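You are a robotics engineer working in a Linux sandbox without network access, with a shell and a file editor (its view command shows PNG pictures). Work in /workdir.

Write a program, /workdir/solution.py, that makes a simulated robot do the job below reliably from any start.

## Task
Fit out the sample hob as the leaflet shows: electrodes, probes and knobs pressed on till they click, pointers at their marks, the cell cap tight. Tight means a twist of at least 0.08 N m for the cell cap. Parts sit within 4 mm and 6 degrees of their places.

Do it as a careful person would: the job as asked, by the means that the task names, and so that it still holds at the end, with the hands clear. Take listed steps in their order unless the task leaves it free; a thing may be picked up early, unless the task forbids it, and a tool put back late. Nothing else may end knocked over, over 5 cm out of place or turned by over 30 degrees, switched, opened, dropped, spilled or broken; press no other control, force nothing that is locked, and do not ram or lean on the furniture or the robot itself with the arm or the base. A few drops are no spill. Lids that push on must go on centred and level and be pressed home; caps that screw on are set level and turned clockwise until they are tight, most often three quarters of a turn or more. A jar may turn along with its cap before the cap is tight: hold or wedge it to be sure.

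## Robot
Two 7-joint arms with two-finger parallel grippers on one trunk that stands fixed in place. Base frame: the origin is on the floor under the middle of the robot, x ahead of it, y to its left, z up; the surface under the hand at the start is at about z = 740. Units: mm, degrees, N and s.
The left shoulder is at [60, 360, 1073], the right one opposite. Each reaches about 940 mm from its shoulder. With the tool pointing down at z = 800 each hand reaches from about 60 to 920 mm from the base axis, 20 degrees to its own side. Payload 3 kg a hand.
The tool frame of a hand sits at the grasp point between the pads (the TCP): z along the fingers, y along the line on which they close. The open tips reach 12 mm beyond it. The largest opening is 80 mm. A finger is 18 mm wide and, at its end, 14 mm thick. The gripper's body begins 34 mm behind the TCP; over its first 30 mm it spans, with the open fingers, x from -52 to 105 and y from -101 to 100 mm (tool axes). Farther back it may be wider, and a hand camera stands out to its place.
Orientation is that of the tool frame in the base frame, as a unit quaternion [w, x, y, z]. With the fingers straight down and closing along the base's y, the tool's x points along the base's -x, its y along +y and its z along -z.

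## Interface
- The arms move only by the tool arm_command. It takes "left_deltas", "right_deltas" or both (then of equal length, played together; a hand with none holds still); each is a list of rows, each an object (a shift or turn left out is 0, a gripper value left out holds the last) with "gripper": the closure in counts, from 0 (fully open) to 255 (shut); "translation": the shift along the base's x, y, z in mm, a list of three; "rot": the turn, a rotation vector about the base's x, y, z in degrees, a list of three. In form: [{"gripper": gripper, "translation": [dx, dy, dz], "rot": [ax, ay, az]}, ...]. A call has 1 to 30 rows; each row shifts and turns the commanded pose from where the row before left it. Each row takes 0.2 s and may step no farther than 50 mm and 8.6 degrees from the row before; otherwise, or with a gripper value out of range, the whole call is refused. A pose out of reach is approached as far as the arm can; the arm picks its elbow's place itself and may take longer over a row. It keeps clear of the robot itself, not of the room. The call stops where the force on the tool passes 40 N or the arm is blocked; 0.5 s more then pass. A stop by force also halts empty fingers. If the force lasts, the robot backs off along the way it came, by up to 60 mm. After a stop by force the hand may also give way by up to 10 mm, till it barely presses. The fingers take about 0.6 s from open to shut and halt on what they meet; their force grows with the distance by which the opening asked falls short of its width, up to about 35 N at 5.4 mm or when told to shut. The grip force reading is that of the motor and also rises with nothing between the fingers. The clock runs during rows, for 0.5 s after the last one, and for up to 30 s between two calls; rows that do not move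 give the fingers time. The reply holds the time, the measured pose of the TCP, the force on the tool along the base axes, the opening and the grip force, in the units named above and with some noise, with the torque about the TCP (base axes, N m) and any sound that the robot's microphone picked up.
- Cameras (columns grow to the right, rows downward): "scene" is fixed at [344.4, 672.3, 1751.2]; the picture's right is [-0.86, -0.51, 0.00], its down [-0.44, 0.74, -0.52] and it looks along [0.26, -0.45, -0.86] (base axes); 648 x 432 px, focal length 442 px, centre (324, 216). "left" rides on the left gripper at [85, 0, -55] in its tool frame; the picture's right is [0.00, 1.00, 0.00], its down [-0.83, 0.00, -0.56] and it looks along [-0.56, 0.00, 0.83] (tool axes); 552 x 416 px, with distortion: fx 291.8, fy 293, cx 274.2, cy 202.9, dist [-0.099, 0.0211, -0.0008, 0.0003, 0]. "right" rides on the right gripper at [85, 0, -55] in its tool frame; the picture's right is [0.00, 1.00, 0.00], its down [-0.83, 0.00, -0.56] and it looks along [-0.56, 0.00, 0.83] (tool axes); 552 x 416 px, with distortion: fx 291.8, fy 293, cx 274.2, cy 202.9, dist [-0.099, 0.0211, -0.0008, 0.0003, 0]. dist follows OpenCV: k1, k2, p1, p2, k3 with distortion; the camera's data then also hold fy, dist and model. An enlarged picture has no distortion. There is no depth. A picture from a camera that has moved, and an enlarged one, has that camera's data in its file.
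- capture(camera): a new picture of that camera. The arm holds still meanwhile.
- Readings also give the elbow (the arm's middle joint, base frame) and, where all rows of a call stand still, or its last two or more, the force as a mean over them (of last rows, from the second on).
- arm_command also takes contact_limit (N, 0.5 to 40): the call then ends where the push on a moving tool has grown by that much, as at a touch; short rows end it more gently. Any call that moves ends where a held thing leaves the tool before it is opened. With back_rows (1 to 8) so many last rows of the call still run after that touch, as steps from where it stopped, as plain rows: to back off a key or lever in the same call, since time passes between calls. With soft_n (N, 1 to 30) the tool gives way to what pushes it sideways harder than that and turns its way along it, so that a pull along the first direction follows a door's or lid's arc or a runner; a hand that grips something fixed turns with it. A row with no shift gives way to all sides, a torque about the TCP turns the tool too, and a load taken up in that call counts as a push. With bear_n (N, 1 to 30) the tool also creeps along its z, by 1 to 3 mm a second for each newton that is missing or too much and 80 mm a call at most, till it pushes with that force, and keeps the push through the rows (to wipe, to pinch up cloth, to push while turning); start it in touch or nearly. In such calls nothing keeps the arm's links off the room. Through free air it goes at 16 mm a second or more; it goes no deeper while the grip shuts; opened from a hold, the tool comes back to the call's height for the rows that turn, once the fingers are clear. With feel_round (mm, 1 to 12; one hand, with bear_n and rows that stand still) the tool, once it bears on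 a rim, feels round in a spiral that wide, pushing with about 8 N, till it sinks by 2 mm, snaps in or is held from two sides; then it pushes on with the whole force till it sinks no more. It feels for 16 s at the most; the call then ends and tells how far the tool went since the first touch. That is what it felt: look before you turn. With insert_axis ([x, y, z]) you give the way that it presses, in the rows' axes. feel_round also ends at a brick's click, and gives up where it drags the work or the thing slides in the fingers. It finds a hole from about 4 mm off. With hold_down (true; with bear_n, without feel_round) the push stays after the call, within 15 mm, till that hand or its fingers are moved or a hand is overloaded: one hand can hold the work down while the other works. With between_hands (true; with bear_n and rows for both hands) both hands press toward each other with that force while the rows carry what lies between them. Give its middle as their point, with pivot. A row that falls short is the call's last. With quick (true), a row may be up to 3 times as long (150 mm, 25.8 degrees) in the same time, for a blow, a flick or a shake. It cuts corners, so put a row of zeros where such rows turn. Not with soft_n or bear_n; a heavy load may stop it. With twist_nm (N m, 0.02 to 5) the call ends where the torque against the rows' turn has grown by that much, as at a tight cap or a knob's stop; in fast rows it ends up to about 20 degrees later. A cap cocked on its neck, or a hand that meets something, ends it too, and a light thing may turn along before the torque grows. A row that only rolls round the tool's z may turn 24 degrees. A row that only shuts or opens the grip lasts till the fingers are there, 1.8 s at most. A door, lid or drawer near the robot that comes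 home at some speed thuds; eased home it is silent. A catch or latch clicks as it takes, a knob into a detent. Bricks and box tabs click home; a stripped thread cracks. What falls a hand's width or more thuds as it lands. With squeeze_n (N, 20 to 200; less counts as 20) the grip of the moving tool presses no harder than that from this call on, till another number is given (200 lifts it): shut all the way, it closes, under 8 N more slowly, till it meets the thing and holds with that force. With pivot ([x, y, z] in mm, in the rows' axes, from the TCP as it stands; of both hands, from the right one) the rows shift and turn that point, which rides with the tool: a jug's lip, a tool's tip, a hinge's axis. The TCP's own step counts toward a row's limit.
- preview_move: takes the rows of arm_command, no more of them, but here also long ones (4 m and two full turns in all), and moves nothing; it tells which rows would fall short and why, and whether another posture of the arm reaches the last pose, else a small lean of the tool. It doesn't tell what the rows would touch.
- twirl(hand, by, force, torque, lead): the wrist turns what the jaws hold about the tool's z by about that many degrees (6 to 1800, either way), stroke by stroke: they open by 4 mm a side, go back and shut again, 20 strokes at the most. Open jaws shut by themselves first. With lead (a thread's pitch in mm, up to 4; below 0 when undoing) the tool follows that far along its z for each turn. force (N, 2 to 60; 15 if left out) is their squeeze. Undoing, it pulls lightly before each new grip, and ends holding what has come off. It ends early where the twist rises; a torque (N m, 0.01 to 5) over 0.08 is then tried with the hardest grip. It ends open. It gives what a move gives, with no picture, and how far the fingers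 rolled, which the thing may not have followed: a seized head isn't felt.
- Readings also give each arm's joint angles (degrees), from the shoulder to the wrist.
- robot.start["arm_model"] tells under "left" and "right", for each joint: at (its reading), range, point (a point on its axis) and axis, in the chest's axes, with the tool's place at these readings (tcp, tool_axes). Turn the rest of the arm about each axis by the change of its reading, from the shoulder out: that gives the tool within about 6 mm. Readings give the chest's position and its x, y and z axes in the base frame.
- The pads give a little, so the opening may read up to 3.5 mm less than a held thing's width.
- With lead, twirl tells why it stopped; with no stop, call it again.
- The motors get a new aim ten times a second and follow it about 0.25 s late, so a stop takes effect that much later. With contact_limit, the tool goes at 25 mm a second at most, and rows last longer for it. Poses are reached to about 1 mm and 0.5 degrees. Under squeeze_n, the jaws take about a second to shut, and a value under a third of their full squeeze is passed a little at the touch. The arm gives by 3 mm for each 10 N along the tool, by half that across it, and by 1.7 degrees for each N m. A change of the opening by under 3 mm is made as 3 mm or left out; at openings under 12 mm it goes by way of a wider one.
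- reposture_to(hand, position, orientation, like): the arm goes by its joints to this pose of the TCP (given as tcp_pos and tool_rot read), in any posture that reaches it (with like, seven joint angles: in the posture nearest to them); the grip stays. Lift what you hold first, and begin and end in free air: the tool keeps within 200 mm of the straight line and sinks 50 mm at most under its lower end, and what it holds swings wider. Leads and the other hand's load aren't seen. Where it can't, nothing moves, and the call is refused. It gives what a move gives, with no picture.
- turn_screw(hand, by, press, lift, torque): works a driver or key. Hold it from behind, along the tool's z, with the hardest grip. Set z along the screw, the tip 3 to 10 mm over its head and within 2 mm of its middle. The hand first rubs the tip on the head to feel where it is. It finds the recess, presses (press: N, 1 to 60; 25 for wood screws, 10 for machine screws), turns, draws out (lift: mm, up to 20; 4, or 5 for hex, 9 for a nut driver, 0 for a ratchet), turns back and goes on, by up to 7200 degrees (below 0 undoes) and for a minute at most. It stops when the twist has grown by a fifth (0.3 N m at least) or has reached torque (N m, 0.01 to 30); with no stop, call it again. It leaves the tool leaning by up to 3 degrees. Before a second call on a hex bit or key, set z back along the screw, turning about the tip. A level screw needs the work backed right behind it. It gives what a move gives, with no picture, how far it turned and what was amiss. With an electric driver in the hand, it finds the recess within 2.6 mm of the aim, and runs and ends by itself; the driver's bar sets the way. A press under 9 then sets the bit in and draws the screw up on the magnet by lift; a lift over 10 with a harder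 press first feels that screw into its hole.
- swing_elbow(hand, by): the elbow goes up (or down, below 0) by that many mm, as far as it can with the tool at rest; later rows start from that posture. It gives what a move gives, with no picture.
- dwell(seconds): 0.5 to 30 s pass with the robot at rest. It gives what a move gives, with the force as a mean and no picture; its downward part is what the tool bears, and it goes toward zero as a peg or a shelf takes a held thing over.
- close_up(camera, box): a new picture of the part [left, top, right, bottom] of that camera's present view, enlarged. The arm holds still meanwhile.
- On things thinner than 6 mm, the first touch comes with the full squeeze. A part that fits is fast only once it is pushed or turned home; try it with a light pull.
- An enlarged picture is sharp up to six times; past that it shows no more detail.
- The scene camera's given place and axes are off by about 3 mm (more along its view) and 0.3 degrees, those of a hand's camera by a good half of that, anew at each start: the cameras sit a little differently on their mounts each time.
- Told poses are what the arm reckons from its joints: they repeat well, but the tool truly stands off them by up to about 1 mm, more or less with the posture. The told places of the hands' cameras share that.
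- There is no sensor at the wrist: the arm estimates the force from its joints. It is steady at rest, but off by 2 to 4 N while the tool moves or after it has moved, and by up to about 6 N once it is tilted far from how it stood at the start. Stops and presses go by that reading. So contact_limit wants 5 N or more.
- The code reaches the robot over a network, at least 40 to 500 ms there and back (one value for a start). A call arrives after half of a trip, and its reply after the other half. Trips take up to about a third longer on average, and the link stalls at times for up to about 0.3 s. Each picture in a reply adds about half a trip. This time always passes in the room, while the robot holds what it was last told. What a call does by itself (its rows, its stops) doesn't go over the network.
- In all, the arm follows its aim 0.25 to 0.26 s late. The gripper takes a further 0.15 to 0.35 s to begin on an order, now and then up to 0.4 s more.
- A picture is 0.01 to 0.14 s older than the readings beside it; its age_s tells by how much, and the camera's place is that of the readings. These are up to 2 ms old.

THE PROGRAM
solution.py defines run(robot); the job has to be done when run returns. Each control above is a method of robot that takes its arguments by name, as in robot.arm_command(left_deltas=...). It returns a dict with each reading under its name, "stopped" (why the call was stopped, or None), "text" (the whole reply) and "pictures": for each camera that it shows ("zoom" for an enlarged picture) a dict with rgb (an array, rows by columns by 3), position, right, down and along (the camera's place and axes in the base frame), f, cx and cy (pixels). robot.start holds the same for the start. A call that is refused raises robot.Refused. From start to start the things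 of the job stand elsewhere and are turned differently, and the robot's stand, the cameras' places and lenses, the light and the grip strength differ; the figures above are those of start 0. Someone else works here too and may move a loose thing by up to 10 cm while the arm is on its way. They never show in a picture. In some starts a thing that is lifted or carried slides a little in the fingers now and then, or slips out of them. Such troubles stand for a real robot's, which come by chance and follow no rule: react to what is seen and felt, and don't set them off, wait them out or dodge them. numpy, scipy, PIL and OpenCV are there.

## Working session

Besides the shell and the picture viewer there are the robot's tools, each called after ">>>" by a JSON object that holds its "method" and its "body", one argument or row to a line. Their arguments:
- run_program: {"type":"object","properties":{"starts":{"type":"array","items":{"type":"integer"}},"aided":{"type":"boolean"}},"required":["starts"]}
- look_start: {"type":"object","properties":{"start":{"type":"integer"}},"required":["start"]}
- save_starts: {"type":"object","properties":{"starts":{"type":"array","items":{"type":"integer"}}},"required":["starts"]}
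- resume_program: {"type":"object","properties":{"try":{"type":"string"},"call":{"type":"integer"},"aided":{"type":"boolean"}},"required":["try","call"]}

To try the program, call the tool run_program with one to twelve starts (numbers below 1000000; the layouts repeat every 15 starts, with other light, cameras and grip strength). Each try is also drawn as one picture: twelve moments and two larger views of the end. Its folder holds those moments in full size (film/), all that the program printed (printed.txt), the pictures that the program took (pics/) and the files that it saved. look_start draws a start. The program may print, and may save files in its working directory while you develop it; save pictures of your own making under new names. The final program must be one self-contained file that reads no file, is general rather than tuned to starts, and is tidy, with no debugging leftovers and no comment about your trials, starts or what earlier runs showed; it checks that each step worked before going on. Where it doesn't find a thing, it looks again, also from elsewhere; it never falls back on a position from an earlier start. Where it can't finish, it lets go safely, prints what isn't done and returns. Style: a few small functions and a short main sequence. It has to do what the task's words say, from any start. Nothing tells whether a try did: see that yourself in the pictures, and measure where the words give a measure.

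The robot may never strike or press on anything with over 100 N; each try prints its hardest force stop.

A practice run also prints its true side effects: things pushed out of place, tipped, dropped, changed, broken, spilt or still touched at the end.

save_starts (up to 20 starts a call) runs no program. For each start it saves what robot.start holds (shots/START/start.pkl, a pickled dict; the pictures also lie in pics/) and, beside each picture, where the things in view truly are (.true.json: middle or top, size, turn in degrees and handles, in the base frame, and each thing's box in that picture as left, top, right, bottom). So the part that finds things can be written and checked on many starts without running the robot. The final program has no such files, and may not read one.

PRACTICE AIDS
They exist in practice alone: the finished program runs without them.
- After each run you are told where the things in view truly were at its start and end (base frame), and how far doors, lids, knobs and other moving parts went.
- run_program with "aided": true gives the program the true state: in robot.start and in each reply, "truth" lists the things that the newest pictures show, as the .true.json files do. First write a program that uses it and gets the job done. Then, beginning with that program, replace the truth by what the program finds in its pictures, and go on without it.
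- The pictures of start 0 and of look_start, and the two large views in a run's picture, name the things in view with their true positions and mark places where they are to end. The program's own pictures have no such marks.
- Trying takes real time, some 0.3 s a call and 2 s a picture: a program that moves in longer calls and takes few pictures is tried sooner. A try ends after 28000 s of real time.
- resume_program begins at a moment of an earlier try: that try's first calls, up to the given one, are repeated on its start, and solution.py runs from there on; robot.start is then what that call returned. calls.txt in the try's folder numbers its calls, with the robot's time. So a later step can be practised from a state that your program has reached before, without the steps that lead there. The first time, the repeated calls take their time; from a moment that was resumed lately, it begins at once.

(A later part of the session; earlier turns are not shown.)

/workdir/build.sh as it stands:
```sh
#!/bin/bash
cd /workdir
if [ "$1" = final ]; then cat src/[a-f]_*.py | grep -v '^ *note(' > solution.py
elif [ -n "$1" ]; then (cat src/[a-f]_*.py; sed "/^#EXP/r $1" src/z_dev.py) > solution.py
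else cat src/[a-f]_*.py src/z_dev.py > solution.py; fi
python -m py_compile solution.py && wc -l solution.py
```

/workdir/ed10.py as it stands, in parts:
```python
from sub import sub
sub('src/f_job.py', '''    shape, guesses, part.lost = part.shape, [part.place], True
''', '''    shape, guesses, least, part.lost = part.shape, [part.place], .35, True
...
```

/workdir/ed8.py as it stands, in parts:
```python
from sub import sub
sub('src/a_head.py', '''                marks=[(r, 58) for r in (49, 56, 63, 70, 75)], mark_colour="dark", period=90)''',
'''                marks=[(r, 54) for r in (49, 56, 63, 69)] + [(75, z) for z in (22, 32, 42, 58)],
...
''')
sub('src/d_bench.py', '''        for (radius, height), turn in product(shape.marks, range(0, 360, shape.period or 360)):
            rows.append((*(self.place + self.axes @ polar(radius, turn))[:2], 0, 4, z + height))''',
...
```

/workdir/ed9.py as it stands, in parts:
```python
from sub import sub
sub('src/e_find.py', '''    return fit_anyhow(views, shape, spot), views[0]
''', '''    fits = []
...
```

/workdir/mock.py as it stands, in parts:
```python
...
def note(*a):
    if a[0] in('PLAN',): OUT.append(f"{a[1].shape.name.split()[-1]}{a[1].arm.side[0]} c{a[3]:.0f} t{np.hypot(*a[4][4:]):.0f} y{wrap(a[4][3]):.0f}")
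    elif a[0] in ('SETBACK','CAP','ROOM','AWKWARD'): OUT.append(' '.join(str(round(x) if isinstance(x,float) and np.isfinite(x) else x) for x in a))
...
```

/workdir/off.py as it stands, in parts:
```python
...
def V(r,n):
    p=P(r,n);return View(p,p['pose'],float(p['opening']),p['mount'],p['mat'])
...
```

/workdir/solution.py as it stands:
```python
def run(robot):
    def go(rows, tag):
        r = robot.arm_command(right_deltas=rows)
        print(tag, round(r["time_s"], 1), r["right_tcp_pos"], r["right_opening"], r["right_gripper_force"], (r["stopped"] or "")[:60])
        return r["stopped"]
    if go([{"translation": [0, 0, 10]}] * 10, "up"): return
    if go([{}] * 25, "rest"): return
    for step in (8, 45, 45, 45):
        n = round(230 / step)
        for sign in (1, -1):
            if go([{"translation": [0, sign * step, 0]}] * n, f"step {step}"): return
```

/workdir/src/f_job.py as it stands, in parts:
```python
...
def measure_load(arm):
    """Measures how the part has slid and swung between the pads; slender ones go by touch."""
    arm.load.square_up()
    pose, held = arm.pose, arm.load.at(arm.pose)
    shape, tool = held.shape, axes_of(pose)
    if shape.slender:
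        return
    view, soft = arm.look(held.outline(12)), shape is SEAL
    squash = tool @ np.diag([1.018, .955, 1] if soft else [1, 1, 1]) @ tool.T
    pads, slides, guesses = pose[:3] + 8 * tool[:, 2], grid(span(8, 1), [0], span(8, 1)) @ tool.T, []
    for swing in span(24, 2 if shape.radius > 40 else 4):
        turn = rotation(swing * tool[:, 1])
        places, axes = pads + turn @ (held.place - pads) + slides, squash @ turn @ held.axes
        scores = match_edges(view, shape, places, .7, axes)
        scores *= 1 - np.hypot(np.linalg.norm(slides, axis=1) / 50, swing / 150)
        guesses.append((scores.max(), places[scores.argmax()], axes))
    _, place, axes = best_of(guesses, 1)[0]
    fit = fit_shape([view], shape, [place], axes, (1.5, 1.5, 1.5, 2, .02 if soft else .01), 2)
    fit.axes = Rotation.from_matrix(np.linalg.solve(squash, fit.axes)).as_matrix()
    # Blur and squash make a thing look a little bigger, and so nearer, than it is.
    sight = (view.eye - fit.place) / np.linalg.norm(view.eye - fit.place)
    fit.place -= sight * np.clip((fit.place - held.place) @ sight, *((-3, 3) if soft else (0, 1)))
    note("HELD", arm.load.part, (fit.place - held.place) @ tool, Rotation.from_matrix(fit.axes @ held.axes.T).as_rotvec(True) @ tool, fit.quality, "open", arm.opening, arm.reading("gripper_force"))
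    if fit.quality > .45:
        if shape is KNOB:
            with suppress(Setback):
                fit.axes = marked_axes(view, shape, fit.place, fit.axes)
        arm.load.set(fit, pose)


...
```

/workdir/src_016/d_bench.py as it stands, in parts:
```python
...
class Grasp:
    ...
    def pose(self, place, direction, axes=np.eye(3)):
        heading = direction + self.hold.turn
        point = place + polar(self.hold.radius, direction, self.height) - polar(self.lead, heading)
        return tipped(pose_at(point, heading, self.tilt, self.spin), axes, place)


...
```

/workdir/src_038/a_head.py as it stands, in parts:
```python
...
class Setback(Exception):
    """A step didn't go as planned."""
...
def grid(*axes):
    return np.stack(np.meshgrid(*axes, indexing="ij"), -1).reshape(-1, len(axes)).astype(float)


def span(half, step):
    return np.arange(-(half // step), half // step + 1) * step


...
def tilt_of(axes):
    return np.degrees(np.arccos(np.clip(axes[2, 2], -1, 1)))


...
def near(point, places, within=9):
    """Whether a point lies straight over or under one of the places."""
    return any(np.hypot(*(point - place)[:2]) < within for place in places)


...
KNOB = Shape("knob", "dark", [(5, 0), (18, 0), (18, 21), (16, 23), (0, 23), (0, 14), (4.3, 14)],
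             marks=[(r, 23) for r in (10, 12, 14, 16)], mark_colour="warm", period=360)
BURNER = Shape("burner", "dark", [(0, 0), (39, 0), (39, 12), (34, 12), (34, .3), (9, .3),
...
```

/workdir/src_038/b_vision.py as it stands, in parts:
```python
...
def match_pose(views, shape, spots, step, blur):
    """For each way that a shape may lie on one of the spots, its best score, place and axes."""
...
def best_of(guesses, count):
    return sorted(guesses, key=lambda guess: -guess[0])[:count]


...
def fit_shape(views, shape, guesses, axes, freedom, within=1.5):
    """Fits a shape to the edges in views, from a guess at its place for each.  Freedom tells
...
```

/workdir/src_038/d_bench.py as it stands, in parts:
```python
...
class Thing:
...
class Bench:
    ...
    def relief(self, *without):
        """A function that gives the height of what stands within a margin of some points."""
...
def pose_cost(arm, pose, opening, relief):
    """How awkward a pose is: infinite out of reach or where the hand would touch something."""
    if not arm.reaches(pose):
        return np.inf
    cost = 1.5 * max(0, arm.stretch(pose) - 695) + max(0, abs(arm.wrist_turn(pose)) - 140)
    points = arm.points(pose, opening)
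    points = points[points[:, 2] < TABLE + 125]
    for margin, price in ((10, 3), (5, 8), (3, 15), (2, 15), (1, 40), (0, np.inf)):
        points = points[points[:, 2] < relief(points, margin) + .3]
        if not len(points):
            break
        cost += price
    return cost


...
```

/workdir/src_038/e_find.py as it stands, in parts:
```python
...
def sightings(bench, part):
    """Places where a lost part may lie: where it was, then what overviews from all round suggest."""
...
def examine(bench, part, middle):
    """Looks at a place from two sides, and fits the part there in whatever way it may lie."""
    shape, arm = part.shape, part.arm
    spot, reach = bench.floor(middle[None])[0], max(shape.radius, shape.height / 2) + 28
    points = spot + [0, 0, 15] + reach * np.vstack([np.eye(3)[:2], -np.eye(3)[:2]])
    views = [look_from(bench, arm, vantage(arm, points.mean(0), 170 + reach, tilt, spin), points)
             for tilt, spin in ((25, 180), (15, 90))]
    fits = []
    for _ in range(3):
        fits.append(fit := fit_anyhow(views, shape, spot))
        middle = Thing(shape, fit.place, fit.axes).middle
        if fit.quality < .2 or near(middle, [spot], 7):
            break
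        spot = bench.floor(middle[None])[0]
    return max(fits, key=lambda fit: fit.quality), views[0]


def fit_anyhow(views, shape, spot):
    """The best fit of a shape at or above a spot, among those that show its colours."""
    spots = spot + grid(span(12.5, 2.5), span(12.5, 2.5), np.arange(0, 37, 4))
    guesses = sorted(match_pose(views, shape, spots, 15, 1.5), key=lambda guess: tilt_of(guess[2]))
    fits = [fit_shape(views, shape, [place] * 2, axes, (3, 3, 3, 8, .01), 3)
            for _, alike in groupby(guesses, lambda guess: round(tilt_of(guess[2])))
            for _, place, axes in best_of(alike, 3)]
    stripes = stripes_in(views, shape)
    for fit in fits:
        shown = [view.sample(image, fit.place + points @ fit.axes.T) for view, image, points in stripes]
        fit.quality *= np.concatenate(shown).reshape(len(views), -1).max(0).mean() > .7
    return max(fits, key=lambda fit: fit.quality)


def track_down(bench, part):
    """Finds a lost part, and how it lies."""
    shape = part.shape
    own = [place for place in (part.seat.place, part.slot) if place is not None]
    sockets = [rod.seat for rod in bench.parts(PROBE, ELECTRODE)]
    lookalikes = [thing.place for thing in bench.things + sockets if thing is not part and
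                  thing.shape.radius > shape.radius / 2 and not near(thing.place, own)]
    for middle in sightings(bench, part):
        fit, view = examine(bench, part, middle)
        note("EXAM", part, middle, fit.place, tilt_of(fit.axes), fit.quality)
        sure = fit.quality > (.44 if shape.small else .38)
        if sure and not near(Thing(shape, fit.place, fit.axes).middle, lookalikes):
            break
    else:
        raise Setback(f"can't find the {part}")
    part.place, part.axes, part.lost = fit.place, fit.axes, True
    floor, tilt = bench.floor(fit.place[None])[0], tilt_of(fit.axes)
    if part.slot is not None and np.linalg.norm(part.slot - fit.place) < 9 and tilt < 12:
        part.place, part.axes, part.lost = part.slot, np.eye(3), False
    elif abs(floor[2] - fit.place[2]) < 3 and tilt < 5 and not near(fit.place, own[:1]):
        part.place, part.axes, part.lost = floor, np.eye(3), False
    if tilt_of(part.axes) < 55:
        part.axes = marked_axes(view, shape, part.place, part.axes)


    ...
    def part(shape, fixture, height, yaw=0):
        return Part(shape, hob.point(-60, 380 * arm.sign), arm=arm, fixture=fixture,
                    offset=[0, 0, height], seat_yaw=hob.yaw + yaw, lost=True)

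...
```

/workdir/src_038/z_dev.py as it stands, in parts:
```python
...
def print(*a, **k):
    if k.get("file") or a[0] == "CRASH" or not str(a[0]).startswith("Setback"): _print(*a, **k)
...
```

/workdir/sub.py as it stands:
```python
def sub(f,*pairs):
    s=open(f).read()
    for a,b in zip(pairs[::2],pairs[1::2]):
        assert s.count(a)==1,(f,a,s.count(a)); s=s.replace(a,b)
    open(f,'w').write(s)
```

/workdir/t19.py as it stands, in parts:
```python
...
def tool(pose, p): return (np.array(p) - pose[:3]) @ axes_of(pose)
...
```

```bash
cd /workdir && cat > ed11.py <<'E'
from sub import sub
sub('src/e_find.py',
'''    for middle in sightings(bench, part):
        fit, view = examine(bench, part, middle)
        note("EXAM", part, middle, fit.place, tilt_of(fit.axes), fit.quality)
        sure = fit.quality > (.44 if shape.small else .38)
        if sure and not near(Thing(shape, fit.place, fit.axes).middle, lookalikes):
            break
    else:
        raise Setback(f"can't find the {part}")
''','''    found, least = [], .44 if shape.small else .38
    for count, middle in enumerate(sightings(bench, part)):
        fit, view = examine(bench, part, middle)
        note("EXAM", part, middle, fit.place, tilt_of(fit.axes), fit.quality)
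        if fit.quality > least and not near(Thing(shape, fit.place, fit.axes).middle, lookalikes):
            found = best_of(found + [(fit.quality, fit, view)], 1)
        if found and found[0][0] > least * (1.33 - count / 50):
            break
    if not found:
        raise Setback(f"can't find the {part}")
    _, fit, view = found[0]
''',
'''    """Finds a lost part, and how it lies."""''',
'''    """Finds a lost part, and how it lies.  The poorer the best fit, the longer it looks on."""''',
'''    fits = []
    for _ in range(3):
        fits.append(fit := fit_anyhow(views, shape, spot))
''','''    fits = []
    for _ in range(3):
        fits.append(fit := fit_anyhow(views, part, spot))
''',
'''def fit_anyhow(views, shape, spot):
    """The best fit of a shape at or above a spot, among those that show its colours."""
    spots = spot + grid(span(12.5, 2.5), span(12.5, 2.5), np.arange(0, 37, 4))
    guesses = sorted(match_pose(views, shape, spots, 15, 1.5), key=lambda guess: tilt_of(guess[2]))
    fits = [fit_shape(views, shape, [place] * 2, axes, (3, 3, 3, 8, .01), 3)
            for _, alike in groupby(guesses, lambda guess: round(tilt_of(guess[2])))
            for _, place, axes in best_of(alike, 3)]
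''','''def fit_anyhow(views, part, spot):
    """The best fit of a part at or above a spot, among those that show its colours."""
    shape, spots = part.shape, spot + grid(span(12.5, 2.5), span(12.5, 2.5), np.arange(0, 37, 4))
    guesses = groupby(match_pose(views, shape, spots, 15, 1.5), lambda guess: round(tilt_of(guess[2])))
    guesses = [guess[1:] for _, alike in guesses for guess in best_of(alike, 3)]
    if near(part.middle, [spot]):
        guesses.append((part.place, part.axes))
    fits = [fit_shape(views, shape, [place] * 2, axes, (3, 3, 3, 8, .01), 3) for place, axes in guesses]
''')
sub('src/a_head.py','marks=[(r, 23) for r in (10, 12, 14, 16)]','marks=[(r, 23.3) for r in (10, 12, 14, 16)]')
sub('src/f_job.py',
'''    pads, slides, guesses = pose[:3] + 8 * tool[:, 2], grid(span(8, 1), [0], span(8, 1)) @ tool.T, []
''','''    pads, slides, guesses = pose[:3] + 8 * tool[:, 2], grid(span(8, 1), [0], range(-7, 13)) @ tool.T, []
''')
sub('src/d_bench.py',
'''        points = points[points[:, 2] < relief(points, margin) + .3]
''','''        above_pads = points[:, 2] > pose[2] + 15
        points = points[points[:, 2] < relief(points, margin) + .3 + margin * above_pads]
''')
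E
python ed11.py && cat mock.py
```

```text
import pickle,json,sys,time,glob
src=''.join(open(f).read() for f in sorted(glob.glob('src/[a-f]_*.py')))
exec(src)
np.set_printoptions(precision=0,suppress=True,linewidth=200)
VERB=len(sys.argv)>1
def note(*a):
    if a[0] in('PLAN',): OUT.append(f"{a[1].shape.name.split()[-1]}{a[1].arm.side[0]} c{a[3]:.0f} t{np.hypot(*a[4][4:]):.0f} y{wrap(a[4][3]):.0f}")
    elif a[0] in ('SETBACK','CAP','ROOM','AWKWARD'): OUT.append(' '.join(str(round(x) if isinstance(x,float) and np.isfinite(x) else x) for x in a))
class Mock:
    def __init__(s,start):
        s.Refused=KeyError;s.start=start;s.st={k:v for k,v in start.items() if k!='pictures'};s.t=0;s.calls=0;s.width=0
        s.st['left_gripper_force']=s.st['right_gripper_force']=30
    def arm_command(s,**k):
        side='left' if 'left_deltas' in k else 'right';s.calls+=1;s.t+=.7
        for r in k[side+'_deltas']:
            t=np.array(r.get('translation',[0,0,0]));w=np.array(r.get('rot',[0,0,0]))
            assert np.linalg.norm(t)<=50 and np.linalg.norm(w)<=8.6,(t,w)
            s.t+=max(.2,np.linalg.norm(t)/25 if 'contact_limit' in k else 0)+(1 if len(r)==1 else 0)
            s.st[side+'_tcp_pos']=np.array(s.st[side+'_tcp_pos'])+t
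            R=Rotation.from_rotvec(w,degrees=True)*Rotation.from_quat(np.roll(s.st[side+'_tool_rot'],-1));s.st[side+'_tool_rot']=np.roll(R.as_quat(),1)
            if 'gripper' in r: s.st[side+'_opening']=max(s.width,80*(1-r['gripper']/255))
        return dict(s.st,stopped=None,text='snap')
    def twirl(s,**k): return dict(s.st,stopped='the twist at the wrist rose to the torque asked for',text='')
CAPS=[(944,345),(937,292),(950,295),(939,315),(939,380),(934,404),(940,393),(933,398),(944,413),(948,301),(937,300),(941,396),(938,284),(946,403),(955,429)]
NAMES={'centre cap':CENTRE_CAP,'drip pan':PAN,'burner crown':CROWN,'flame ring':RING,'pan support':SUPPORT,'knob seal':SEAL,'pointer knob':KNOB}
def survey(b):
    left,right=arms=b.arms
    b.hob,b.rack=Block(np.array([775,100,798.]),0,(125,215)),Block(np.array([588,100,744.]),0,(20,125))
    hob=b.hob;neck=Thing(NECK,hob.point(-90,0));c=np.array([588,100,744.])
    b.things+=[neck,Part(CELL,c,arm=left,fixture=neck,offset=[0,0,-26],slot=c),Part(CELL_CAP,np.r_[CAPS[S],740.],arm=left,fixture=neck,offset=[0,0,7])]
    b.things+=[Thing(ROD_HOLDER if y else CELL_HOLDER,b.rack.point(0,y)) for y in (-95,-50,0,50,95)]
    T=json.load(open(f'shots/{S}/pics/000_scene.true.json'))['things']+[dict(name='pointer knob',centre=[600,-135,0],yaw=-80)]
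    for arm in arms:
        burner=Thing(BURNER,hob.point(35,122*arm.sign));shaft=Thing(SHAFT,hob.point(-90,75*arm.sign));b.things+=[burner,shaft]
        for sh,y,x in ((PROBE,50,-21.5),(ELECTRODE,95,21.5)):
            p=np.array([588,100+y*arm.sign,746.]);b.things.append(Part(sh,p,arm=arm,fixture=burner,offset=[x,0,2],slot=p))
        for part in list_burner_parts(hob,arm,burner,shaft):
            t=[t for t in T if NAMES.get(t['name']) is part.shape and (t['centre'][1]-100)*arm.sign>0][0]
            part.place=np.r_[t['centre'][:2],740.];part.axes=spun(t['yaw']+90+part.seat_yaw);part.lost=False;b.things.append(part)
        park(b,arm)
    return b
Arm.look=lambda s,p=None:None
def locate(*a): pass
def measure_load(*a): return 1
def check_seat(*a): pass
_pu=pick_up
def pick_up(bench,arm,part,plan):
    R.width=HOLDS[part.shape].width;_pu(bench,arm,part,plan);R.width=0
def one(s):
    global S,OUT,R
    S=s;OUT=[];R=Mock(pickle.load(open(f'shots/{S}/start.pkl','rb')));t=time.time()
    run(R)
    print(S,f'robot {R.t:.0f}s calls {R.calls} cpu {time.time()-t:.0f}s',' | '.join(o for o in OUT if VERB or o.startswith(('SET','ROOM','AWK')) or o[0].islower() and int(o.split()[1][1:])>22),flush=True)
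from multiprocessing import Pool
with Pool(2) as p: p.map(one,list(map(int,sys.argv[1:])) if VERB else range(15),1)
```

```bash
cd /workdir && sed -i "s#glob.glob('src/\[a-f\]_\*.py')#glob.glob(__import__('os').environ.get('SRC','src')+'/[a-f]_*.py')#" mock.py && (SRC=src_038 python mock.py | sort -n | sed -E 's/robot [0-9]+s calls [0-9]+ cpu [0-9]+s//' > o0.txt; python mock.py | sort -n | sed -E 's/robot [0-9]+s calls [0-9]+ cpu [0-9]+s//' > o1.txt; grep -v fitted o0.txt; echo; grep -v fitted o1.txt)
```

```text
0  ringr c24 t0 y168 | capl c38 t45 y-180
1  ringr c24 t0 y174 | capl c36 t45 y-180
2  ringr c39 t0 y163 | capl c37 t45 y180
3  capl c26 t20 y-40 | crownl c28 t45 y-165 | ringr c24 t0 y176 | capl c38 t45 y-180
4  ringr c24 t0 y176 | capl c38 t45 y-180
5  ringr c39 t0 y160 | capl c38 t45 y-180
6  ringr c39 t0 y163 | capl c37 t45 y-180
7  ringr c27 t0 y166 | capl c38 t45 y-180
8  ringr c24 t0 y177 | capl c38 t45 y-180
9  ringr c24 t0 y176 | capl c38 t45 y-180
10  ringr c27 t0 y158 | capl c38 t45 y-180
11  ringr c24 t0 y177 | capl c38 t45 y-180
12  ringr c24 t0 y168 | capl c38 t45 y-180
13  ROOM left hand's centre cap 46 ["left hand's knob"] [np.float64(18.810707857987374)] | ringr c27 t0 y171 | capl c38 t45 y-180
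14  ringr c24 t0 y170 | capl c39 t45 y-180

0  ringr c24 t0 y168 | capl c38 t45 y-180
1  ringr c24 t0 y174 | capl c36 t45 y-180
2  ringr c39 t0 y163 | capl c37 t45 y180
3  capl c26 t20 y-40 | crownl c28 t45 y-165 | ringr c24 t0 y176 | capl c38 t45 y-180
4  ringr c24 t0 y176 | capl c38 t45 y-180
5  ringr c39 t0 y160 | capl c38 t45 y-180
6  ringr c39 t0 y163 | capl c37 t45 y-180
7  ringr c27 t0 y166 | capl c38 t45 y-180
8  ringr c24 t0 y177 | capl c38 t45 y-180
9  ringr c24 t0 y176 | capl c38 t45 y-180
10  ringr c27 t0 y158 | capl c38 t45 y-180
11  ringr c24 t0 y177 | capl c38 t45 y-180
12  ringr c24 t0 y168 | capl c38 t45 y-180
13  ROOM left hand's centre cap 48 ["left hand's knob"] [np.float64(21.310707857987374)] | knobl c52 t0 y-45 | ringr c27 t0 y171 | capl c38 t45 y-180
14  ringr c24 t0 y170 | capl c39 t45 y-180
```

```bash
cd /workdir && cat > t54.py <<'E'
from off import *
vs=[V('038_start126',94),V('038_start126',95)]
t=time.time();f=fit_anyhow(vs,Thing(KNOB,np.array([684.7,175.1,804.6])),np.array([684.5,175,797.6]));print(f.place,tilt_of(f.axes),f.quality,time.time()-t)
E
python t54.py; ./build.sh; awk 'length>110' src/[a-f]_*.py | grep -v "note("
```

```text
[684.5 174.6 804.5] 0.041678088535079795 0.8491379310344828 11.985176801681519
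1591 solution.py
```

>>> {"method": "run_program", "body": {
  "starts": [136,137,138,139,140,141,142,143,144,145,146,147]
}}

```text
start 136: the program ran to its end; ended at 697 s after 370 calls; force stops 0; side effects: none; picture: runs/040_start136/film.png
truly, at the start (base frame, mm): drip pan middle [632.0, 445.0, 747.0], turned -93.0 degrees; burner crown middle [844.0, 590.0, 753.0], turned -70.0 degrees; flame ring middle [707.0, 625.0, 746.0], turned -88.0 degrees; centre cap middle [576.0, 262.0, 748.0], turned -59.0 degrees; pan support middle [830.0, 435.0, 769.0], turned -90.0 degrees; knob seal middle [610.0, 593.0, 743.0], turned -99.0 degrees; drip pan middle [679.0, -258.0, 747.0], turned -89.0 degrees; burner crown middle [846.0, -406.0, 753.0], turned -54.0 degrees; flame ring middle [688.0, -402.0, 746.0], turned -81.0 degrees; centre cap middle [568.0, -64.0, 748.0], turned -69.0 degrees; pan support middle [858.0, -228.0, 769.0], turned -100.0 degrees; knob seal middle [593.0, -411.0, 743.0], turned -96.0 degrees; igniter cell middle [588.0, 100.0, 769.0], turned -90.0 degrees; burner electrode middle [588.0, 195.0, 767.0], turned -90.0 degrees; flame probe middle [588.0, 150.0, 767.0], turned -90.0 degrees; pointer knob middle [569.0, 327.0, 751.0], turned -99.0 degrees
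truly, at the end (base frame, mm): drip pan middle [809.0, 223.0, 805.0], turned -95.0 degrees; burner crown middle [811.0, 222.0, 816.0], turned -69.0 degrees; flame ring middle [811.0, 222.0, 828.0], turned -118.0 degrees; centre cap middle [811.0, 222.0, 828.0], turned -59.0 degrees; pan support middle [809.0, 223.0, 827.0], turned -90.0 degrees; knob seal middle [685.0, 175.0, 801.0], turned -9.0 degrees; drip pan middle [811.0, -23.0, 805.0], turned -94.0 degrees; burner crown middle [811.0, -22.0, 816.0], turned -49.0 degrees; flame ring middle [810.0, -22.0, 828.0], turned -105.0 degrees; centre cap middle [811.0, -22.0, 828.0], turned -73.0 degrees; pan support middle [810.0, -23.0, 827.0], turned -90.0 degrees; knob seal middle [684.0, 25.0, 801.0], turned -96.0 degrees; igniter cell middle [685.0, 100.0, 797.0], turned -100.0 degrees; burner electrode middle [832.0, 222.0, 822.0], turned -90.0 degrees; flame probe middle [789.0, 222.0, 822.0], turned -51.0 degrees; pointer knob middle [685.0, 175.0, 817.0], turned -90.0 degrees
The hob is fitted out.

start 137: the program ran to its end; ended at 800 s after 424 calls; force stops 0; side effects: none; picture: runs/040_start137/film.png
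truly, at the start (base frame, mm): drip pan middle [641.0, 436.0, 747.0], turned -86.0 degrees; burner crown middle [865.0, 623.0, 753.0], turned -120.0 degrees; flame ring middle [702.0, 585.0, 746.0], turned -76.0 degrees; centre cap middle [597.0, 275.0, 748.0], turned -122.0 degrees; pan support middle [830.0, 422.0, 769.0], turned -88.0 degrees; knob seal middle [568.0, 552.0, 743.0], turned -82.0 degrees; drip pan middle [648.0, -247.0, 747.0], turned -81.0 degrees; burner crown middle [872.0, -410.0, 753.0], turned -103.0 degrees; flame ring middle [708.0, -410.0, 746.0], turned -92.0 degrees; centre cap middle [561.0, -73.0, 748.0], turned -69.0 degrees; pan support middle [844.0, -233.0, 769.0], turned -96.0 degrees; knob seal middle [597.0, -373.0, 743.0], turned -53.0 degrees; igniter cell middle [588.0, 100.0, 769.0], turned -90.0 degrees; burner electrode middle [588.0, 195.0, 767.0], turned -90.0 degrees; flame probe middle [588.0, 150.0, 767.0], turned -90.0 degrees; pointer knob middle [588.0, 328.0, 751.0], turned -90.0 degrees
truly, at the end (base frame, mm): drip pan middle [811.0, 222.0, 805.0], turned -83.0 degrees; burner crown middle [810.0, 222.0, 816.0], turned -120.0 degrees; flame ring middle [810.0, 222.0, 828.0], turned -77.0 degrees; centre cap middle [810.0, 222.0, 828.0], turned -122.0 degrees; pan support middle [811.0, 222.0, 827.0], turned -89.0 degrees; knob seal middle [685.0, 174.0, 801.0], turned -101.0 degrees; drip pan middle [811.0, -23.0, 805.0], turned -99.0 degrees; burner crown middle [810.0, -22.0, 816.0], turned -103.0 degrees; flame ring middle [810.0, -21.0, 828.0], turned -117.0 degrees; centre cap middle [811.0, -22.0, 828.0], turned -33.0 degrees; pan support middle [812.0, -23.0, 827.0], turned -90.0 degrees; knob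 seal middle [686.0, 25.0, 801.0], turned -54.0 degrees; igniter cell middle [686.0, 100.0, 797.0], turned -100.0 degrees; burner electrode middle [831.0, 222.0, 822.0], turned -90.0 degrees; flame probe middle [789.0, 222.0, 822.0], turned -49.0 degrees; pointer knob middle [685.0, 175.0, 817.0], turned -90.0 degrees
The hob is fitted out.

start 138: the program ran to its end; ended at 911 s after 414 calls; force stops 0; side effects: none; picture: runs/040_start138/film.png
truly, at the start (base frame, mm): drip pan middle [623.0, 443.0, 747.0], turned -100.0 degrees; burner crown middle [902.0, 621.0, 753.0], turned -60.0 degrees; flame ring middle [689.0, 623.0, 746.0], turned -82.0 degrees; centre cap middle [599.0, 277.0, 748.0], turned -100.0 degrees; pan support middle [821.0, 427.0, 769.0], turned -89.0 degrees; knob seal middle [569.0, 588.0, 743.0], turned -78.0 degrees; drip pan middle [624.0, -245.0, 747.0], turned -100.0 degrees; burner crown middle [874.0, -424.0, 753.0], turned -78.0 degrees; flame ring middle [704.0, -410.0, 746.0], turned -109.0 degrees; centre cap middle [602.0, -60.0, 748.0], turned -72.0 degrees; pan support middle [845.0, -232.0, 769.0], turned -91.0 degrees; knob seal middle [587.0, -375.0, 743.0], turned -54.0 degrees; igniter cell middle [588.0, 100.0, 769.0], turned -90.0 degrees; burner electrode middle [588.0, 195.0, 767.0], turned -90.0 degrees; flame probe middle [588.0, 150.0, 767.0], turned -90.0 degrees; pointer knob middle [595.0, 328.0, 751.0], turned -90.0 degrees
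truly, at the end (base frame, mm): drip pan middle [810.0, 223.0, 805.0], turned -101.0 degrees; burner crown middle [811.0, 222.0, 816.0], turned -61.0 degrees; flame ring middle [810.0, 223.0, 828.0], turned -82.0 degrees; centre cap middle [811.0, 222.0, 828.0], turned -100.0 degrees; pan support middle [810.0, 223.0, 827.0], turned -90.0 degrees; knob seal middle [685.0, 175.0, 801.0], turned 13.0 degrees; drip pan middle [811.0, -23.0, 805.0], turned -121.0 degrees; burner crown middle [810.0, -21.0, 816.0], turned -69.0 degrees; flame ring middle [810.0, -21.0, 828.0], turned -134.0 degrees; centre cap middle [810.0, -22.0, 828.0], turned -77.0 degrees; pan support middle [811.0, -24.0, 827.0], turned -90.0 degrees; knob seal middle [686.0, 25.0, 801.0], turned -9.0 degrees; igniter cell middle [685.0, 99.0, 797.0], turned -25.0 degrees; burner electrode middle [832.0, 222.0, 822.0], turned -90.0 degrees; flame probe middle [789.0, 222.0, 822.0], turned -51.0 degrees; pointer knob middle [685.0, 175.0, 817.0], turned -90.0 degrees
The hob is fitted out.

start 139: the program ran to its end; ended at 873 s after 410 calls; force stops 0; side effects: none; picture: runs/040_start139/film.png
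truly, at the start (base frame, mm): drip pan middle [614.0, 432.0, 747.0], turned -92.0 degrees; burner crown middle [862.0, 616.0, 753.0], turned -66.0 degrees; flame ring middle [702.0, 589.0, 746.0], turned -99.0 degrees; centre cap middle [562.0, 260.0, 748.0], turned -69.0 degrees; pan support middle [818.0, 436.0, 769.0], turned -92.0 degrees; knob seal middle [593.0, 611.0, 743.0], turned -121.0 degrees; drip pan middle [651.0, -248.0, 747.0], turned -98.0 degrees; burner crown middle [832.0, -393.0, 753.0], turned -83.0 degrees; flame ring middle [706.0, -417.0, 746.0], turned -79.0 degrees; centre cap middle [564.0, -59.0, 748.0], turned -82.0 degrees; pan support middle [846.0, -237.0, 769.0], turned -84.0 degrees; knob seal middle [586.0, -409.0, 743.0], turned -84.0 degrees; igniter cell middle [588.0, 100.0, 769.0], turned -90.0 degrees; burner electrode middle [588.0, 195.0, 767.0], turned -90.0 degrees; flame probe middle [588.0, 150.0, 767.0], turned -90.0 degrees; pointer knob middle [593.0, 316.0, 751.0], turned -99.0 degrees
truly, at the end (base frame, mm): drip pan middle [811.0, 221.0, 805.0], turned -92.0 degrees; burner crown middle [811.0, 221.0, 816.0], turned -71.0 degrees; flame ring middle [810.0, 222.0, 828.0], turned -99.0 degrees; centre cap middle [811.0, 222.0, 828.0], turned -69.0 degrees; pan support middle [812.0, 221.0, 827.0], turned -90.0 degrees; knob seal middle [685.0, 175.0, 801.0], turned -134.0 degrees; drip pan middle [810.0, -22.0, 805.0], turned -102.0 degrees; burner crown middle [811.0, -22.0, 816.0], turned -82.0 degrees; flame ring middle [810.0, -22.0, 828.0], turned -103.0 degrees; centre cap middle [810.0, -22.0, 828.0], turned -87.0 degrees; pan support middle [809.0, -21.0, 827.0], turned -90.0 degrees; knob seal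 middle [684.0, 25.0, 801.0], turned -83.0 degrees; burner electrode middle [832.0, 222.0, 822.0], turned -90.0 degrees; flame probe middle [789.0, 222.0, 822.0], turned -50.0 degrees; pointer knob middle [685.0, 175.0, 817.0], turned -89.0 degrees; pointer knob middle [685.0, 25.0, 817.0], turned -90.0 degrees
The hob is fitted out.

start 140: the program ran to its end; ended at 735 s after 361 calls; force stops 0; side effects: none; picture: runs/040_start140/film.png
truly, at the start (base frame, mm): drip pan middle [634.0, 437.0, 747.0], turned -90.0 degrees; burner crown middle [827.0, 621.0, 753.0], turned -100.0 degrees; flame ring middle [688.0, 600.0, 746.0], turned -108.0 degrees; centre cap middle [555.0, 258.0, 748.0], turned -78.0 degrees; pan support middle [830.0, 435.0, 769.0], turned -90.0 degrees; knob seal middle [587.0, 560.0, 743.0], turned -107.0 degrees; drip pan middle [628.0, -234.0, 747.0], turned -88.0 degrees; burner crown middle [890.0, -400.0, 753.0], turned -82.0 degrees; flame ring middle [711.0, -429.0, 746.0], turned -95.0 degrees; centre cap middle [586.0, -66.0, 748.0], turned -91.0 degrees; pan support middle [826.0, -225.0, 769.0], turned -97.0 degrees; knob seal middle [592.0, -397.0, 743.0], turned -88.0 degrees; igniter cell middle [588.0, 100.0, 769.0], turned -90.0 degrees; burner electrode middle [588.0, 195.0, 767.0], turned -90.0 degrees; flame probe middle [588.0, 150.0, 767.0], turned -90.0 degrees; pointer knob middle [611.0, 305.0, 751.0], turned -99.0 degrees
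truly, at the end (base frame, mm): drip pan middle [810.0, 222.0, 805.0], turned -91.0 degrees; burner crown middle [811.0, 221.0, 816.0], turned -100.0 degrees; flame ring middle [811.0, 221.0, 828.0], turned -153.0 degrees; centre cap middle [811.0, 222.0, 828.0], turned -78.0 degrees; pan support middle [809.0, 222.0, 827.0], turned -90.0 degrees; knob seal middle [685.0, 176.0, 801.0], turned -22.0 degrees; drip pan middle [810.0, -22.0, 805.0], turned -108.0 degrees; burner crown middle [811.0, -21.0, 816.0], turned -82.0 degrees; flame ring middle [811.0, -22.0, 828.0], turned -105.0 degrees; centre cap middle [811.0, -22.0, 828.0], turned -95.0 degrees; pan support middle [812.0, -22.0, 827.0], turned -90.0 degrees; knob seal middle [685.0, 25.0, 801.0], turned -88.0 degrees; igniter cell middle [686.0, 100.0, 797.0], turned -100.0 degrees; burner electrode middle [832.0, 222.0, 822.0], turned -90.0 degrees; flame probe middle [789.0, 222.0, 822.0], turned -49.0 degrees; pointer knob middle [685.0, 175.0, 817.0], turned -90.0 degrees
The hob is fitted out.

start 141: the program ran to its end; ended at 674 s after 359 calls; force stops 0; side effects: none; picture: runs/040_start141/film.png
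truly, at the start (base frame, mm): drip pan middle [635.0, 454.0, 747.0], turned -88.0 degrees; burner crown middle [833.0, 626.0, 753.0], turned -124.0 degrees; flame ring middle [713.0, 629.0, 746.0], turned -91.0 degrees; centre cap middle [612.0, 277.0, 748.0], turned -80.0 degrees; pan support middle [827.0, 432.0, 769.0], turned -92.0 degrees; knob seal middle [616.0, 587.0, 743.0], turned -64.0 degrees; drip pan middle [676.0, -243.0, 747.0], turned -99.0 degrees; burner crown middle [835.0, -402.0, 753.0], turned -83.0 degrees; flame ring middle [706.0, -406.0, 746.0], turned -77.0 degrees; centre cap middle [559.0, -76.0, 748.0], turned -85.0 degrees; pan support middle [863.0, -247.0, 769.0], turned -94.0 degrees; knob seal middle [592.0, -391.0, 743.0], turned -70.0 degrees; igniter cell middle [588.0, 100.0, 769.0], turned -90.0 degrees; burner electrode middle [588.0, 195.0, 767.0], turned -90.0 degrees; flame probe middle [588.0, 150.0, 767.0], turned -90.0 degrees; pointer knob middle [608.0, 343.0, 751.0], turned -69.0 degrees
truly, at the end (base frame, mm): drip pan middle [810.0, 223.0, 805.0], turned -86.0 degrees; burner crown middle [811.0, 222.0, 816.0], turned -124.0 degrees; flame ring middle [811.0, 222.0, 828.0], turned -121.0 degrees; centre cap middle [811.0, 222.0, 828.0], turned -81.0 degrees; pan support middle [811.0, 223.0, 827.0], turned -90.0 degrees; knob seal middle [684.0, 175.0, 801.0], turned 22.0 degrees; drip pan middle [810.0, -23.0, 805.0], turned -102.0 degrees; burner crown middle [810.0, -22.0, 816.0], turned -78.0 degrees; flame ring middle [810.0, -23.0, 828.0], turned -102.0 degrees; centre cap middle [810.0, -22.0, 828.0], turned -80.0 degrees; pan support middle [810.0, -23.0, 827.0], turned -90.0 degrees; knob seal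 middle [685.0, 25.0, 801.0], turned -68.0 degrees; igniter cell middle [686.0, 100.0, 797.0], turned -110.0 degrees; burner electrode middle [832.0, 222.0, 822.0], turned -90.0 degrees; flame probe middle [789.0, 222.0, 822.0], turned -50.0 degrees; pointer knob middle [685.0, 175.0, 817.0], turned -90.0 degrees
The hob is fitted out.

start 142: the program ran to its end; ended at 590 s after 304 calls; force stops 0; side effects: none; picture: runs/040_start142/film.png
truly, at the start (base frame, mm): drip pan middle [615.0, 436.0, 747.0], turned -90.0 degrees; burner crown middle [850.0, 614.0, 753.0], turned -57.0 degrees; flame ring middle [707.0, 597.0, 746.0], turned -91.0 degrees; centre cap middle [608.0, 265.0, 748.0], turned -61.0 degrees; pan support middle [817.0, 440.0, 769.0], turned -89.0 degrees; knob seal middle [562.0, 569.0, 743.0], turned -95.0 degrees; drip pan middle [653.0, -255.0, 747.0], turned -87.0 degrees; burner crown middle [917.0, -399.0, 753.0], turned -64.0 degrees; flame ring middle [700.0, -421.0, 746.0], turned -104.0 degrees; centre cap middle [575.0, -76.0, 748.0], turned -99.0 degrees; pan support middle [835.0, -232.0, 769.0], turned -92.0 degrees; knob seal middle [582.0, -401.0, 743.0], turned -78.0 degrees; igniter cell middle [588.0, 100.0, 769.0], turned -90.0 degrees; burner electrode middle [588.0, 195.0, 767.0], turned -90.0 degrees; flame probe middle [588.0, 150.0, 767.0], turned -90.0 degrees; pointer knob middle [603.0, 325.0, 751.0], turned -79.0 degrees
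truly, at the end (base frame, mm): drip pan middle [810.0, 222.0, 805.0], turned -90.0 degrees; burner crown middle [810.0, 221.0, 816.0], turned -57.0 degrees; flame ring middle [755.0, 489.0, 777.0], turned -111.0 degrees; centre cap middle [811.0, 222.0, 828.0], turned -61.0 degrees; pan support middle [816.0, 439.0, 769.0], turned -89.0 degrees; knob seal middle [562.0, 569.0, 743.0], turned -95.0 degrees; drip pan middle [809.0, -21.0, 805.0], turned -106.0 degrees; burner crown middle [810.0, -22.0, 816.0], turned -53.0 degrees; flame ring middle [810.0, -22.0, 828.0], turned -125.0 degrees; centre cap middle [811.0, -22.0, 828.0], turned -94.0 degrees; pan support middle [835.0, -232.0, 769.0], turned -92.0 degrees; knob seal middle [582.0, -401.0, 743.0], turned -78.0 degrees; igniter cell middle [588.0, 100.0, 769.0], turned -80.0 degrees; burner electrode middle [832.0, 222.0, 822.0], turned -90.0 degrees; flame probe middle [789.0, 222.0, 822.0], turned -73.0 degrees; pointer knob middle [603.0, 325.0, 751.0], turned -79.0 degrees
Not done: left hand's cell, left hand's cell cap, left hand's flame ring, left hand's pan support, left hand's knob seal, left hand's knob, right hand's pan support, right hand's knob seal, right hand's knob.

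start 143: the program ran to its end; ended at 750 s after 407 calls; force stops 0; side effects: none; picture: runs/040_start143/film.png
truly, at the start (base frame, mm): drip pan middle [638.0, 447.0, 747.0], turned -99.0 degrees; burner crown middle [846.0, 604.0, 753.0], turned -104.0 degrees; flame ring middle [693.0, 596.0, 746.0], turned -98.0 degrees; centre cap middle [566.0, 258.0, 748.0], turned -89.0 degrees; pan support middle [827.0, 435.0, 769.0], turned -91.0 degrees; knob seal middle [573.0, 608.0, 743.0], turned -89.0 degrees; drip pan middle [627.0, -235.0, 747.0], turned -90.0 degrees; burner crown middle [868.0, -407.0, 753.0], turned -112.0 degrees; flame ring middle [689.0, -371.0, 746.0], turned -94.0 degrees; centre cap middle [596.0, -61.0, 748.0], turned -92.0 degrees; pan support middle [918.0, -238.0, 769.0], turned -88.0 degrees; knob seal middle [593.0, -363.0, 743.0], turned -98.0 degrees; igniter cell middle [588.0, 100.0, 769.0], turned -90.0 degrees; burner electrode middle [588.0, 195.0, 767.0], turned -90.0 degrees; flame probe middle [588.0, 150.0, 767.0], turned -90.0 degrees; pointer knob middle [578.0, 329.0, 751.0], turned -105.0 degrees
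truly, at the end (base frame, mm): drip pan middle [809.0, 222.0, 805.0], turned -94.0 degrees; burner crown middle [809.0, 222.0, 816.0], turned -105.0 degrees; flame ring middle [809.0, 223.0, 828.0], turned -98.0 degrees; centre cap middle [810.0, 221.0, 828.0], turned -89.0 degrees; pan support middle [809.0, 221.0, 827.0], turned -90.0 degrees; knob seal middle [686.0, 175.0, 801.0], turned 1.0 degrees; drip pan middle [809.0, -22.0, 805.0], turned -106.0 degrees; burner crown middle [810.0, -22.0, 816.0], turned -92.0 degrees; flame ring middle [810.0, -22.0, 828.0], turned -118.0 degrees; centre cap middle [810.0, -22.0, 828.0], turned -97.0 degrees; pan support middle [810.0, -22.0, 827.0], turned -90.0 degrees; knob seal middle [685.0, 24.0, 801.0], turned -99.0 degrees; igniter cell middle [685.0, 99.0, 797.0], turned -100.0 degrees; burner electrode middle [831.0, 222.0, 822.0], turned 95.0 degrees; flame probe middle [789.0, 222.0, 822.0], turned -49.0 degrees; pointer knob middle [685.0, 175.0, 817.0], turned -90.0 degrees
The hob is fitted out.

start 144: the program ran to its end; ended at 965 s after 459 calls; force stops 0; side effects: none; picture: runs/040_start144/film.png
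truly, at the start (base frame, mm): drip pan middle [621.0, 454.0, 747.0], turned -95.0 degrees; burner crown middle [861.0, 562.0, 753.0], turned -89.0 degrees; flame ring middle [694.0, 610.0, 746.0], turned -84.0 degrees; centre cap middle [568.0, 275.0, 748.0], turned -86.0 degrees; pan support middle [831.0, 424.0, 769.0], turned -90.0 degrees; knob seal middle [578.0, 580.0, 743.0], turned -89.0 degrees; drip pan middle [634.0, -249.0, 747.0], turned -77.0 degrees; burner crown middle [842.0, -409.0, 753.0], turned -64.0 degrees; flame ring middle [701.0, -419.0, 746.0], turned -79.0 degrees; centre cap middle [610.0, -59.0, 748.0], turned -71.0 degrees; pan support middle [861.0, -242.0, 769.0], turned -87.0 degrees; knob seal middle [595.0, -371.0, 743.0], turned -90.0 degrees; igniter cell middle [588.0, 100.0, 769.0], turned -90.0 degrees; burner electrode middle [588.0, 195.0, 767.0], turned -90.0 degrees; flame probe middle [588.0, 150.0, 767.0], turned -90.0 degrees; pointer knob middle [607.0, 332.0, 751.0], turned -87.0 degrees
truly, at the end (base frame, mm): drip pan middle [811.0, 221.0, 805.0], turned -98.0 degrees; burner crown middle [810.0, 222.0, 816.0], turned -89.0 degrees; flame ring middle [811.0, 222.0, 828.0], turned -112.0 degrees; centre cap middle [811.0, 221.0, 828.0], turned -86.0 degrees; pan support middle [812.0, 221.0, 827.0], turned -90.0 degrees; knob seal middle [685.0, 176.0, 801.0], turned -41.0 degrees; drip pan middle [809.0, -23.0, 805.0], turned -99.0 degrees; burner crown middle [810.0, -22.0, 816.0], turned 23.0 degrees; flame ring middle [810.0, -23.0, 828.0], turned -104.0 degrees; centre cap middle [810.0, -22.0, 828.0], turned -75.0 degrees; pan support middle [809.0, -24.0, 827.0], turned -89.0 degrees; knob seal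 middle [685.0, 24.0, 801.0], turned -169.0 degrees; burner electrode middle [832.0, 222.0, 822.0], turned -90.0 degrees; flame probe middle [789.0, 222.0, 822.0], turned -50.0 degrees; pointer knob middle [685.0, 175.0, 817.0], turned -90.0 degrees; burner electrode middle [832.0, -22.0, 822.0], turned -85.0 degrees
The hob is fitted out.

start 145: the program ran to its end; ended at 675 s after 367 calls; force stops 0; side effects: none; picture: runs/040_start145/film.png
truly, at the start (base frame, mm): drip pan middle [642.0, 450.0, 747.0], turned -87.0 degrees; burner crown middle [854.0, 636.0, 753.0], turned -79.0 degrees; flame ring middle [703.0, 594.0, 746.0], turned -101.0 degrees; centre cap middle [614.0, 260.0, 748.0], turned -87.0 degrees; pan support middle [835.0, 416.0, 769.0], turned -91.0 degrees; knob seal middle [613.0, 571.0, 743.0], turned -87.0 degrees; drip pan middle [678.0, -242.0, 747.0], turned -87.0 degrees; burner crown middle [884.0, -430.0, 753.0], turned -76.0 degrees; flame ring middle [690.0, -384.0, 746.0], turned -97.0 degrees; centre cap middle [561.0, -58.0, 748.0], turned -118.0 degrees; pan support middle [859.0, -239.0, 769.0], turned -80.0 degrees; knob seal middle [587.0, -418.0, 743.0], turned -96.0 degrees; igniter cell middle [588.0, 100.0, 769.0], turned -90.0 degrees; burner electrode middle [588.0, 195.0, 767.0], turned -90.0 degrees; flame probe middle [588.0, 150.0, 767.0], turned -90.0 degrees; pointer knob middle [554.0, 299.0, 751.0], turned -90.0 degrees
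truly, at the end (base frame, mm): drip pan middle [810.0, 223.0, 805.0], turned -85.0 degrees; burner crown middle [811.0, 222.0, 816.0], turned -79.0 degrees; flame ring middle [811.0, 221.0, 828.0], turned 12.0 degrees; centre cap middle [811.0, 222.0, 828.0], turned -87.0 degrees; pan support middle [810.0, 223.0, 827.0], turned -90.0 degrees; knob seal middle [685.0, 174.0, 801.0], turned 3.0 degrees; drip pan middle [810.0, -23.0, 805.0], turned -92.0 degrees; burner crown middle [811.0, -22.0, 816.0], turned -76.0 degrees; flame ring middle [810.0, -23.0, 828.0], turned -118.0 degrees; centre cap middle [810.0, -22.0, 828.0], turned -117.0 degrees; pan support middle [810.0, -24.0, 827.0], turned -89.0 degrees; knob seal middle [685.0, 24.0, 801.0], turned -96.0 degrees; igniter cell middle [684.0, 99.0, 797.0], turned -49.0 degrees; burner electrode middle [832.0, 222.0, 822.0], turned -90.0 degrees; flame probe middle [789.0, 222.0, 822.0], turned -50.0 degrees; pointer knob middle [685.0, 175.0, 817.0], turned -89.0 degrees
The hob is fitted out.

start 146: the program ran to its end; ended at 708 s after 357 calls; force stops 0; side effects: none; picture: runs/040_start146/film.png
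truly, at the start (base frame, mm): drip pan middle [643.0, 436.0, 747.0], turned -90.0 degrees; burner crown middle [821.0, 599.0, 753.0], turned -100.0 degrees; flame ring middle [685.0, 585.0, 746.0], turned -100.0 degrees; centre cap middle [582.0, 271.0, 748.0], turned -82.0 degrees; pan support middle [825.0, 428.0, 769.0], turned -96.0 degrees; knob seal middle [590.0, 590.0, 743.0], turned -110.0 degrees; drip pan middle [625.0, -249.0, 747.0], turned -83.0 degrees; burner crown middle [844.0, -394.0, 753.0], turned -91.0 degrees; flame ring middle [687.0, -404.0, 746.0], turned -93.0 degrees; centre cap middle [553.0, -61.0, 748.0], turned -84.0 degrees; pan support middle [823.0, -227.0, 769.0], turned -85.0 degrees; knob seal middle [585.0, -413.0, 743.0], turned -72.0 degrees; igniter cell middle [588.0, 100.0, 769.0], turned -90.0 degrees; burner electrode middle [588.0, 195.0, 767.0], turned -90.0 degrees; flame probe middle [588.0, 150.0, 767.0], turned -90.0 degrees; pointer knob middle [605.0, 323.0, 751.0], turned -96.0 degrees
truly, at the end (base frame, mm): drip pan middle [810.0, 224.0, 805.0], turned -94.0 degrees; burner crown middle [811.0, 222.0, 816.0], turned -101.0 degrees; flame ring middle [811.0, 221.0, 828.0], turned -142.0 degrees; centre cap middle [810.0, 222.0, 828.0], turned -82.0 degrees; pan support middle [810.0, 224.0, 827.0], turned -90.0 degrees; knob seal middle [685.0, 175.0, 801.0], turned -128.0 degrees; drip pan middle [810.0, -23.0, 805.0], turned -99.0 degrees; burner crown middle [809.0, -22.0, 816.0], turned -87.0 degrees; flame ring middle [809.0, -22.0, 828.0], turned -115.0 degrees; centre cap middle [810.0, -22.0, 828.0], turned -85.0 degrees; pan support middle [811.0, -22.0, 827.0], turned -90.0 degrees; knob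 seal middle [685.0, 26.0, 801.0], turned -67.0 degrees; igniter cell middle [685.0, 100.0, 797.0], turned -110.0 degrees; burner electrode middle [832.0, 222.0, 822.0], turned -85.0 degrees; flame probe middle [789.0, 222.0, 822.0], turned -55.0 degrees; pointer knob middle [685.0, 175.0, 817.0], turned -90.0 degrees
The hob is fitted out.

start 147: the program ran to its end; ended at 698 s after 327 calls; force stops 1, the hardest at 40 N; side effects: none; picture: runs/040_start147/film.png
truly, at the start (base frame, mm): drip pan middle [645.0, 430.0, 747.0], turned -90.0 degrees; burner crown middle [868.0, 605.0, 753.0], turned -95.0 degrees; flame ring middle [695.0, 620.0, 746.0], turned -109.0 degrees; centre cap middle [565.0, 259.0, 748.0], turned -75.0 degrees; pan support middle [819.0, 429.0, 769.0], turned -86.0 degrees; knob seal middle [571.0, 560.0, 743.0], turned -84.0 degrees; drip pan middle [645.0, -230.0, 747.0], turned -90.0 degrees; burner crown middle [835.0, -404.0, 753.0], turned -113.0 degrees; flame ring middle [709.0, -376.0, 746.0], turned -102.0 degrees; centre cap middle [604.0, -76.0, 748.0], turned -106.0 degrees; pan support middle [870.0, -230.0, 769.0], turned -79.0 degrees; knob seal middle [580.0, -408.0, 743.0], turned -96.0 degrees; igniter cell middle [588.0, 100.0, 769.0], turned -90.0 degrees; burner electrode middle [588.0, 195.0, 767.0], turned -90.0 degrees; flame probe middle [588.0, 150.0, 767.0], turned -90.0 degrees; pointer knob middle [583.0, 315.0, 751.0], turned -90.0 degrees
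truly, at the end (base frame, mm): drip pan middle [645.0, 430.0, 747.0], turned -90.0 degrees; burner crown middle [868.0, 605.0, 753.0], turned -95.0 degrees; flame ring middle [695.0, 620.0, 746.0], turned -109.0 degrees; centre cap middle [565.0, 259.0, 748.0], turned -75.0 degrees; pan support middle [819.0, 429.0, 769.0], turned -86.0 degrees; knob seal middle [571.0, 560.0, 743.0], turned -84.0 degrees; drip pan middle [810.0, -22.0, 805.0], turned -106.0 degrees; burner crown middle [835.0, -404.0, 753.0], turned -113.0 degrees; flame ring middle [709.0, -376.0, 746.0], turned -102.0 degrees; centre cap middle [690.0, -220.0, 748.0], turned -150.0 degrees; pan support middle [870.0, -230.0, 769.0], turned -79.0 degrees; knob seal middle [580.0, -408.0, 743.0], turned -96.0 degrees; igniter cell middle [588.0, 100.0, 769.0], turned -80.0 degrees; burner electrode middle [832.0, 222.0, 822.0], turned -80.0 degrees; flame probe middle [789.0, 222.0, 822.0], turned -55.0 degrees; pointer knob middle [583.0, 315.0, 751.0], turned -90.0 degrees
Not done: left hand's cell, left hand's cell cap, left hand's drip pan, left hand's crown, left hand's centre cap, left hand's flame ring, left hand's pan support, left hand's knob seal, left hand's knob, right hand's crown, right hand's centre cap, right hand's flame ring, right hand's pan support, right hand's knob seal, right hand's knob.
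```

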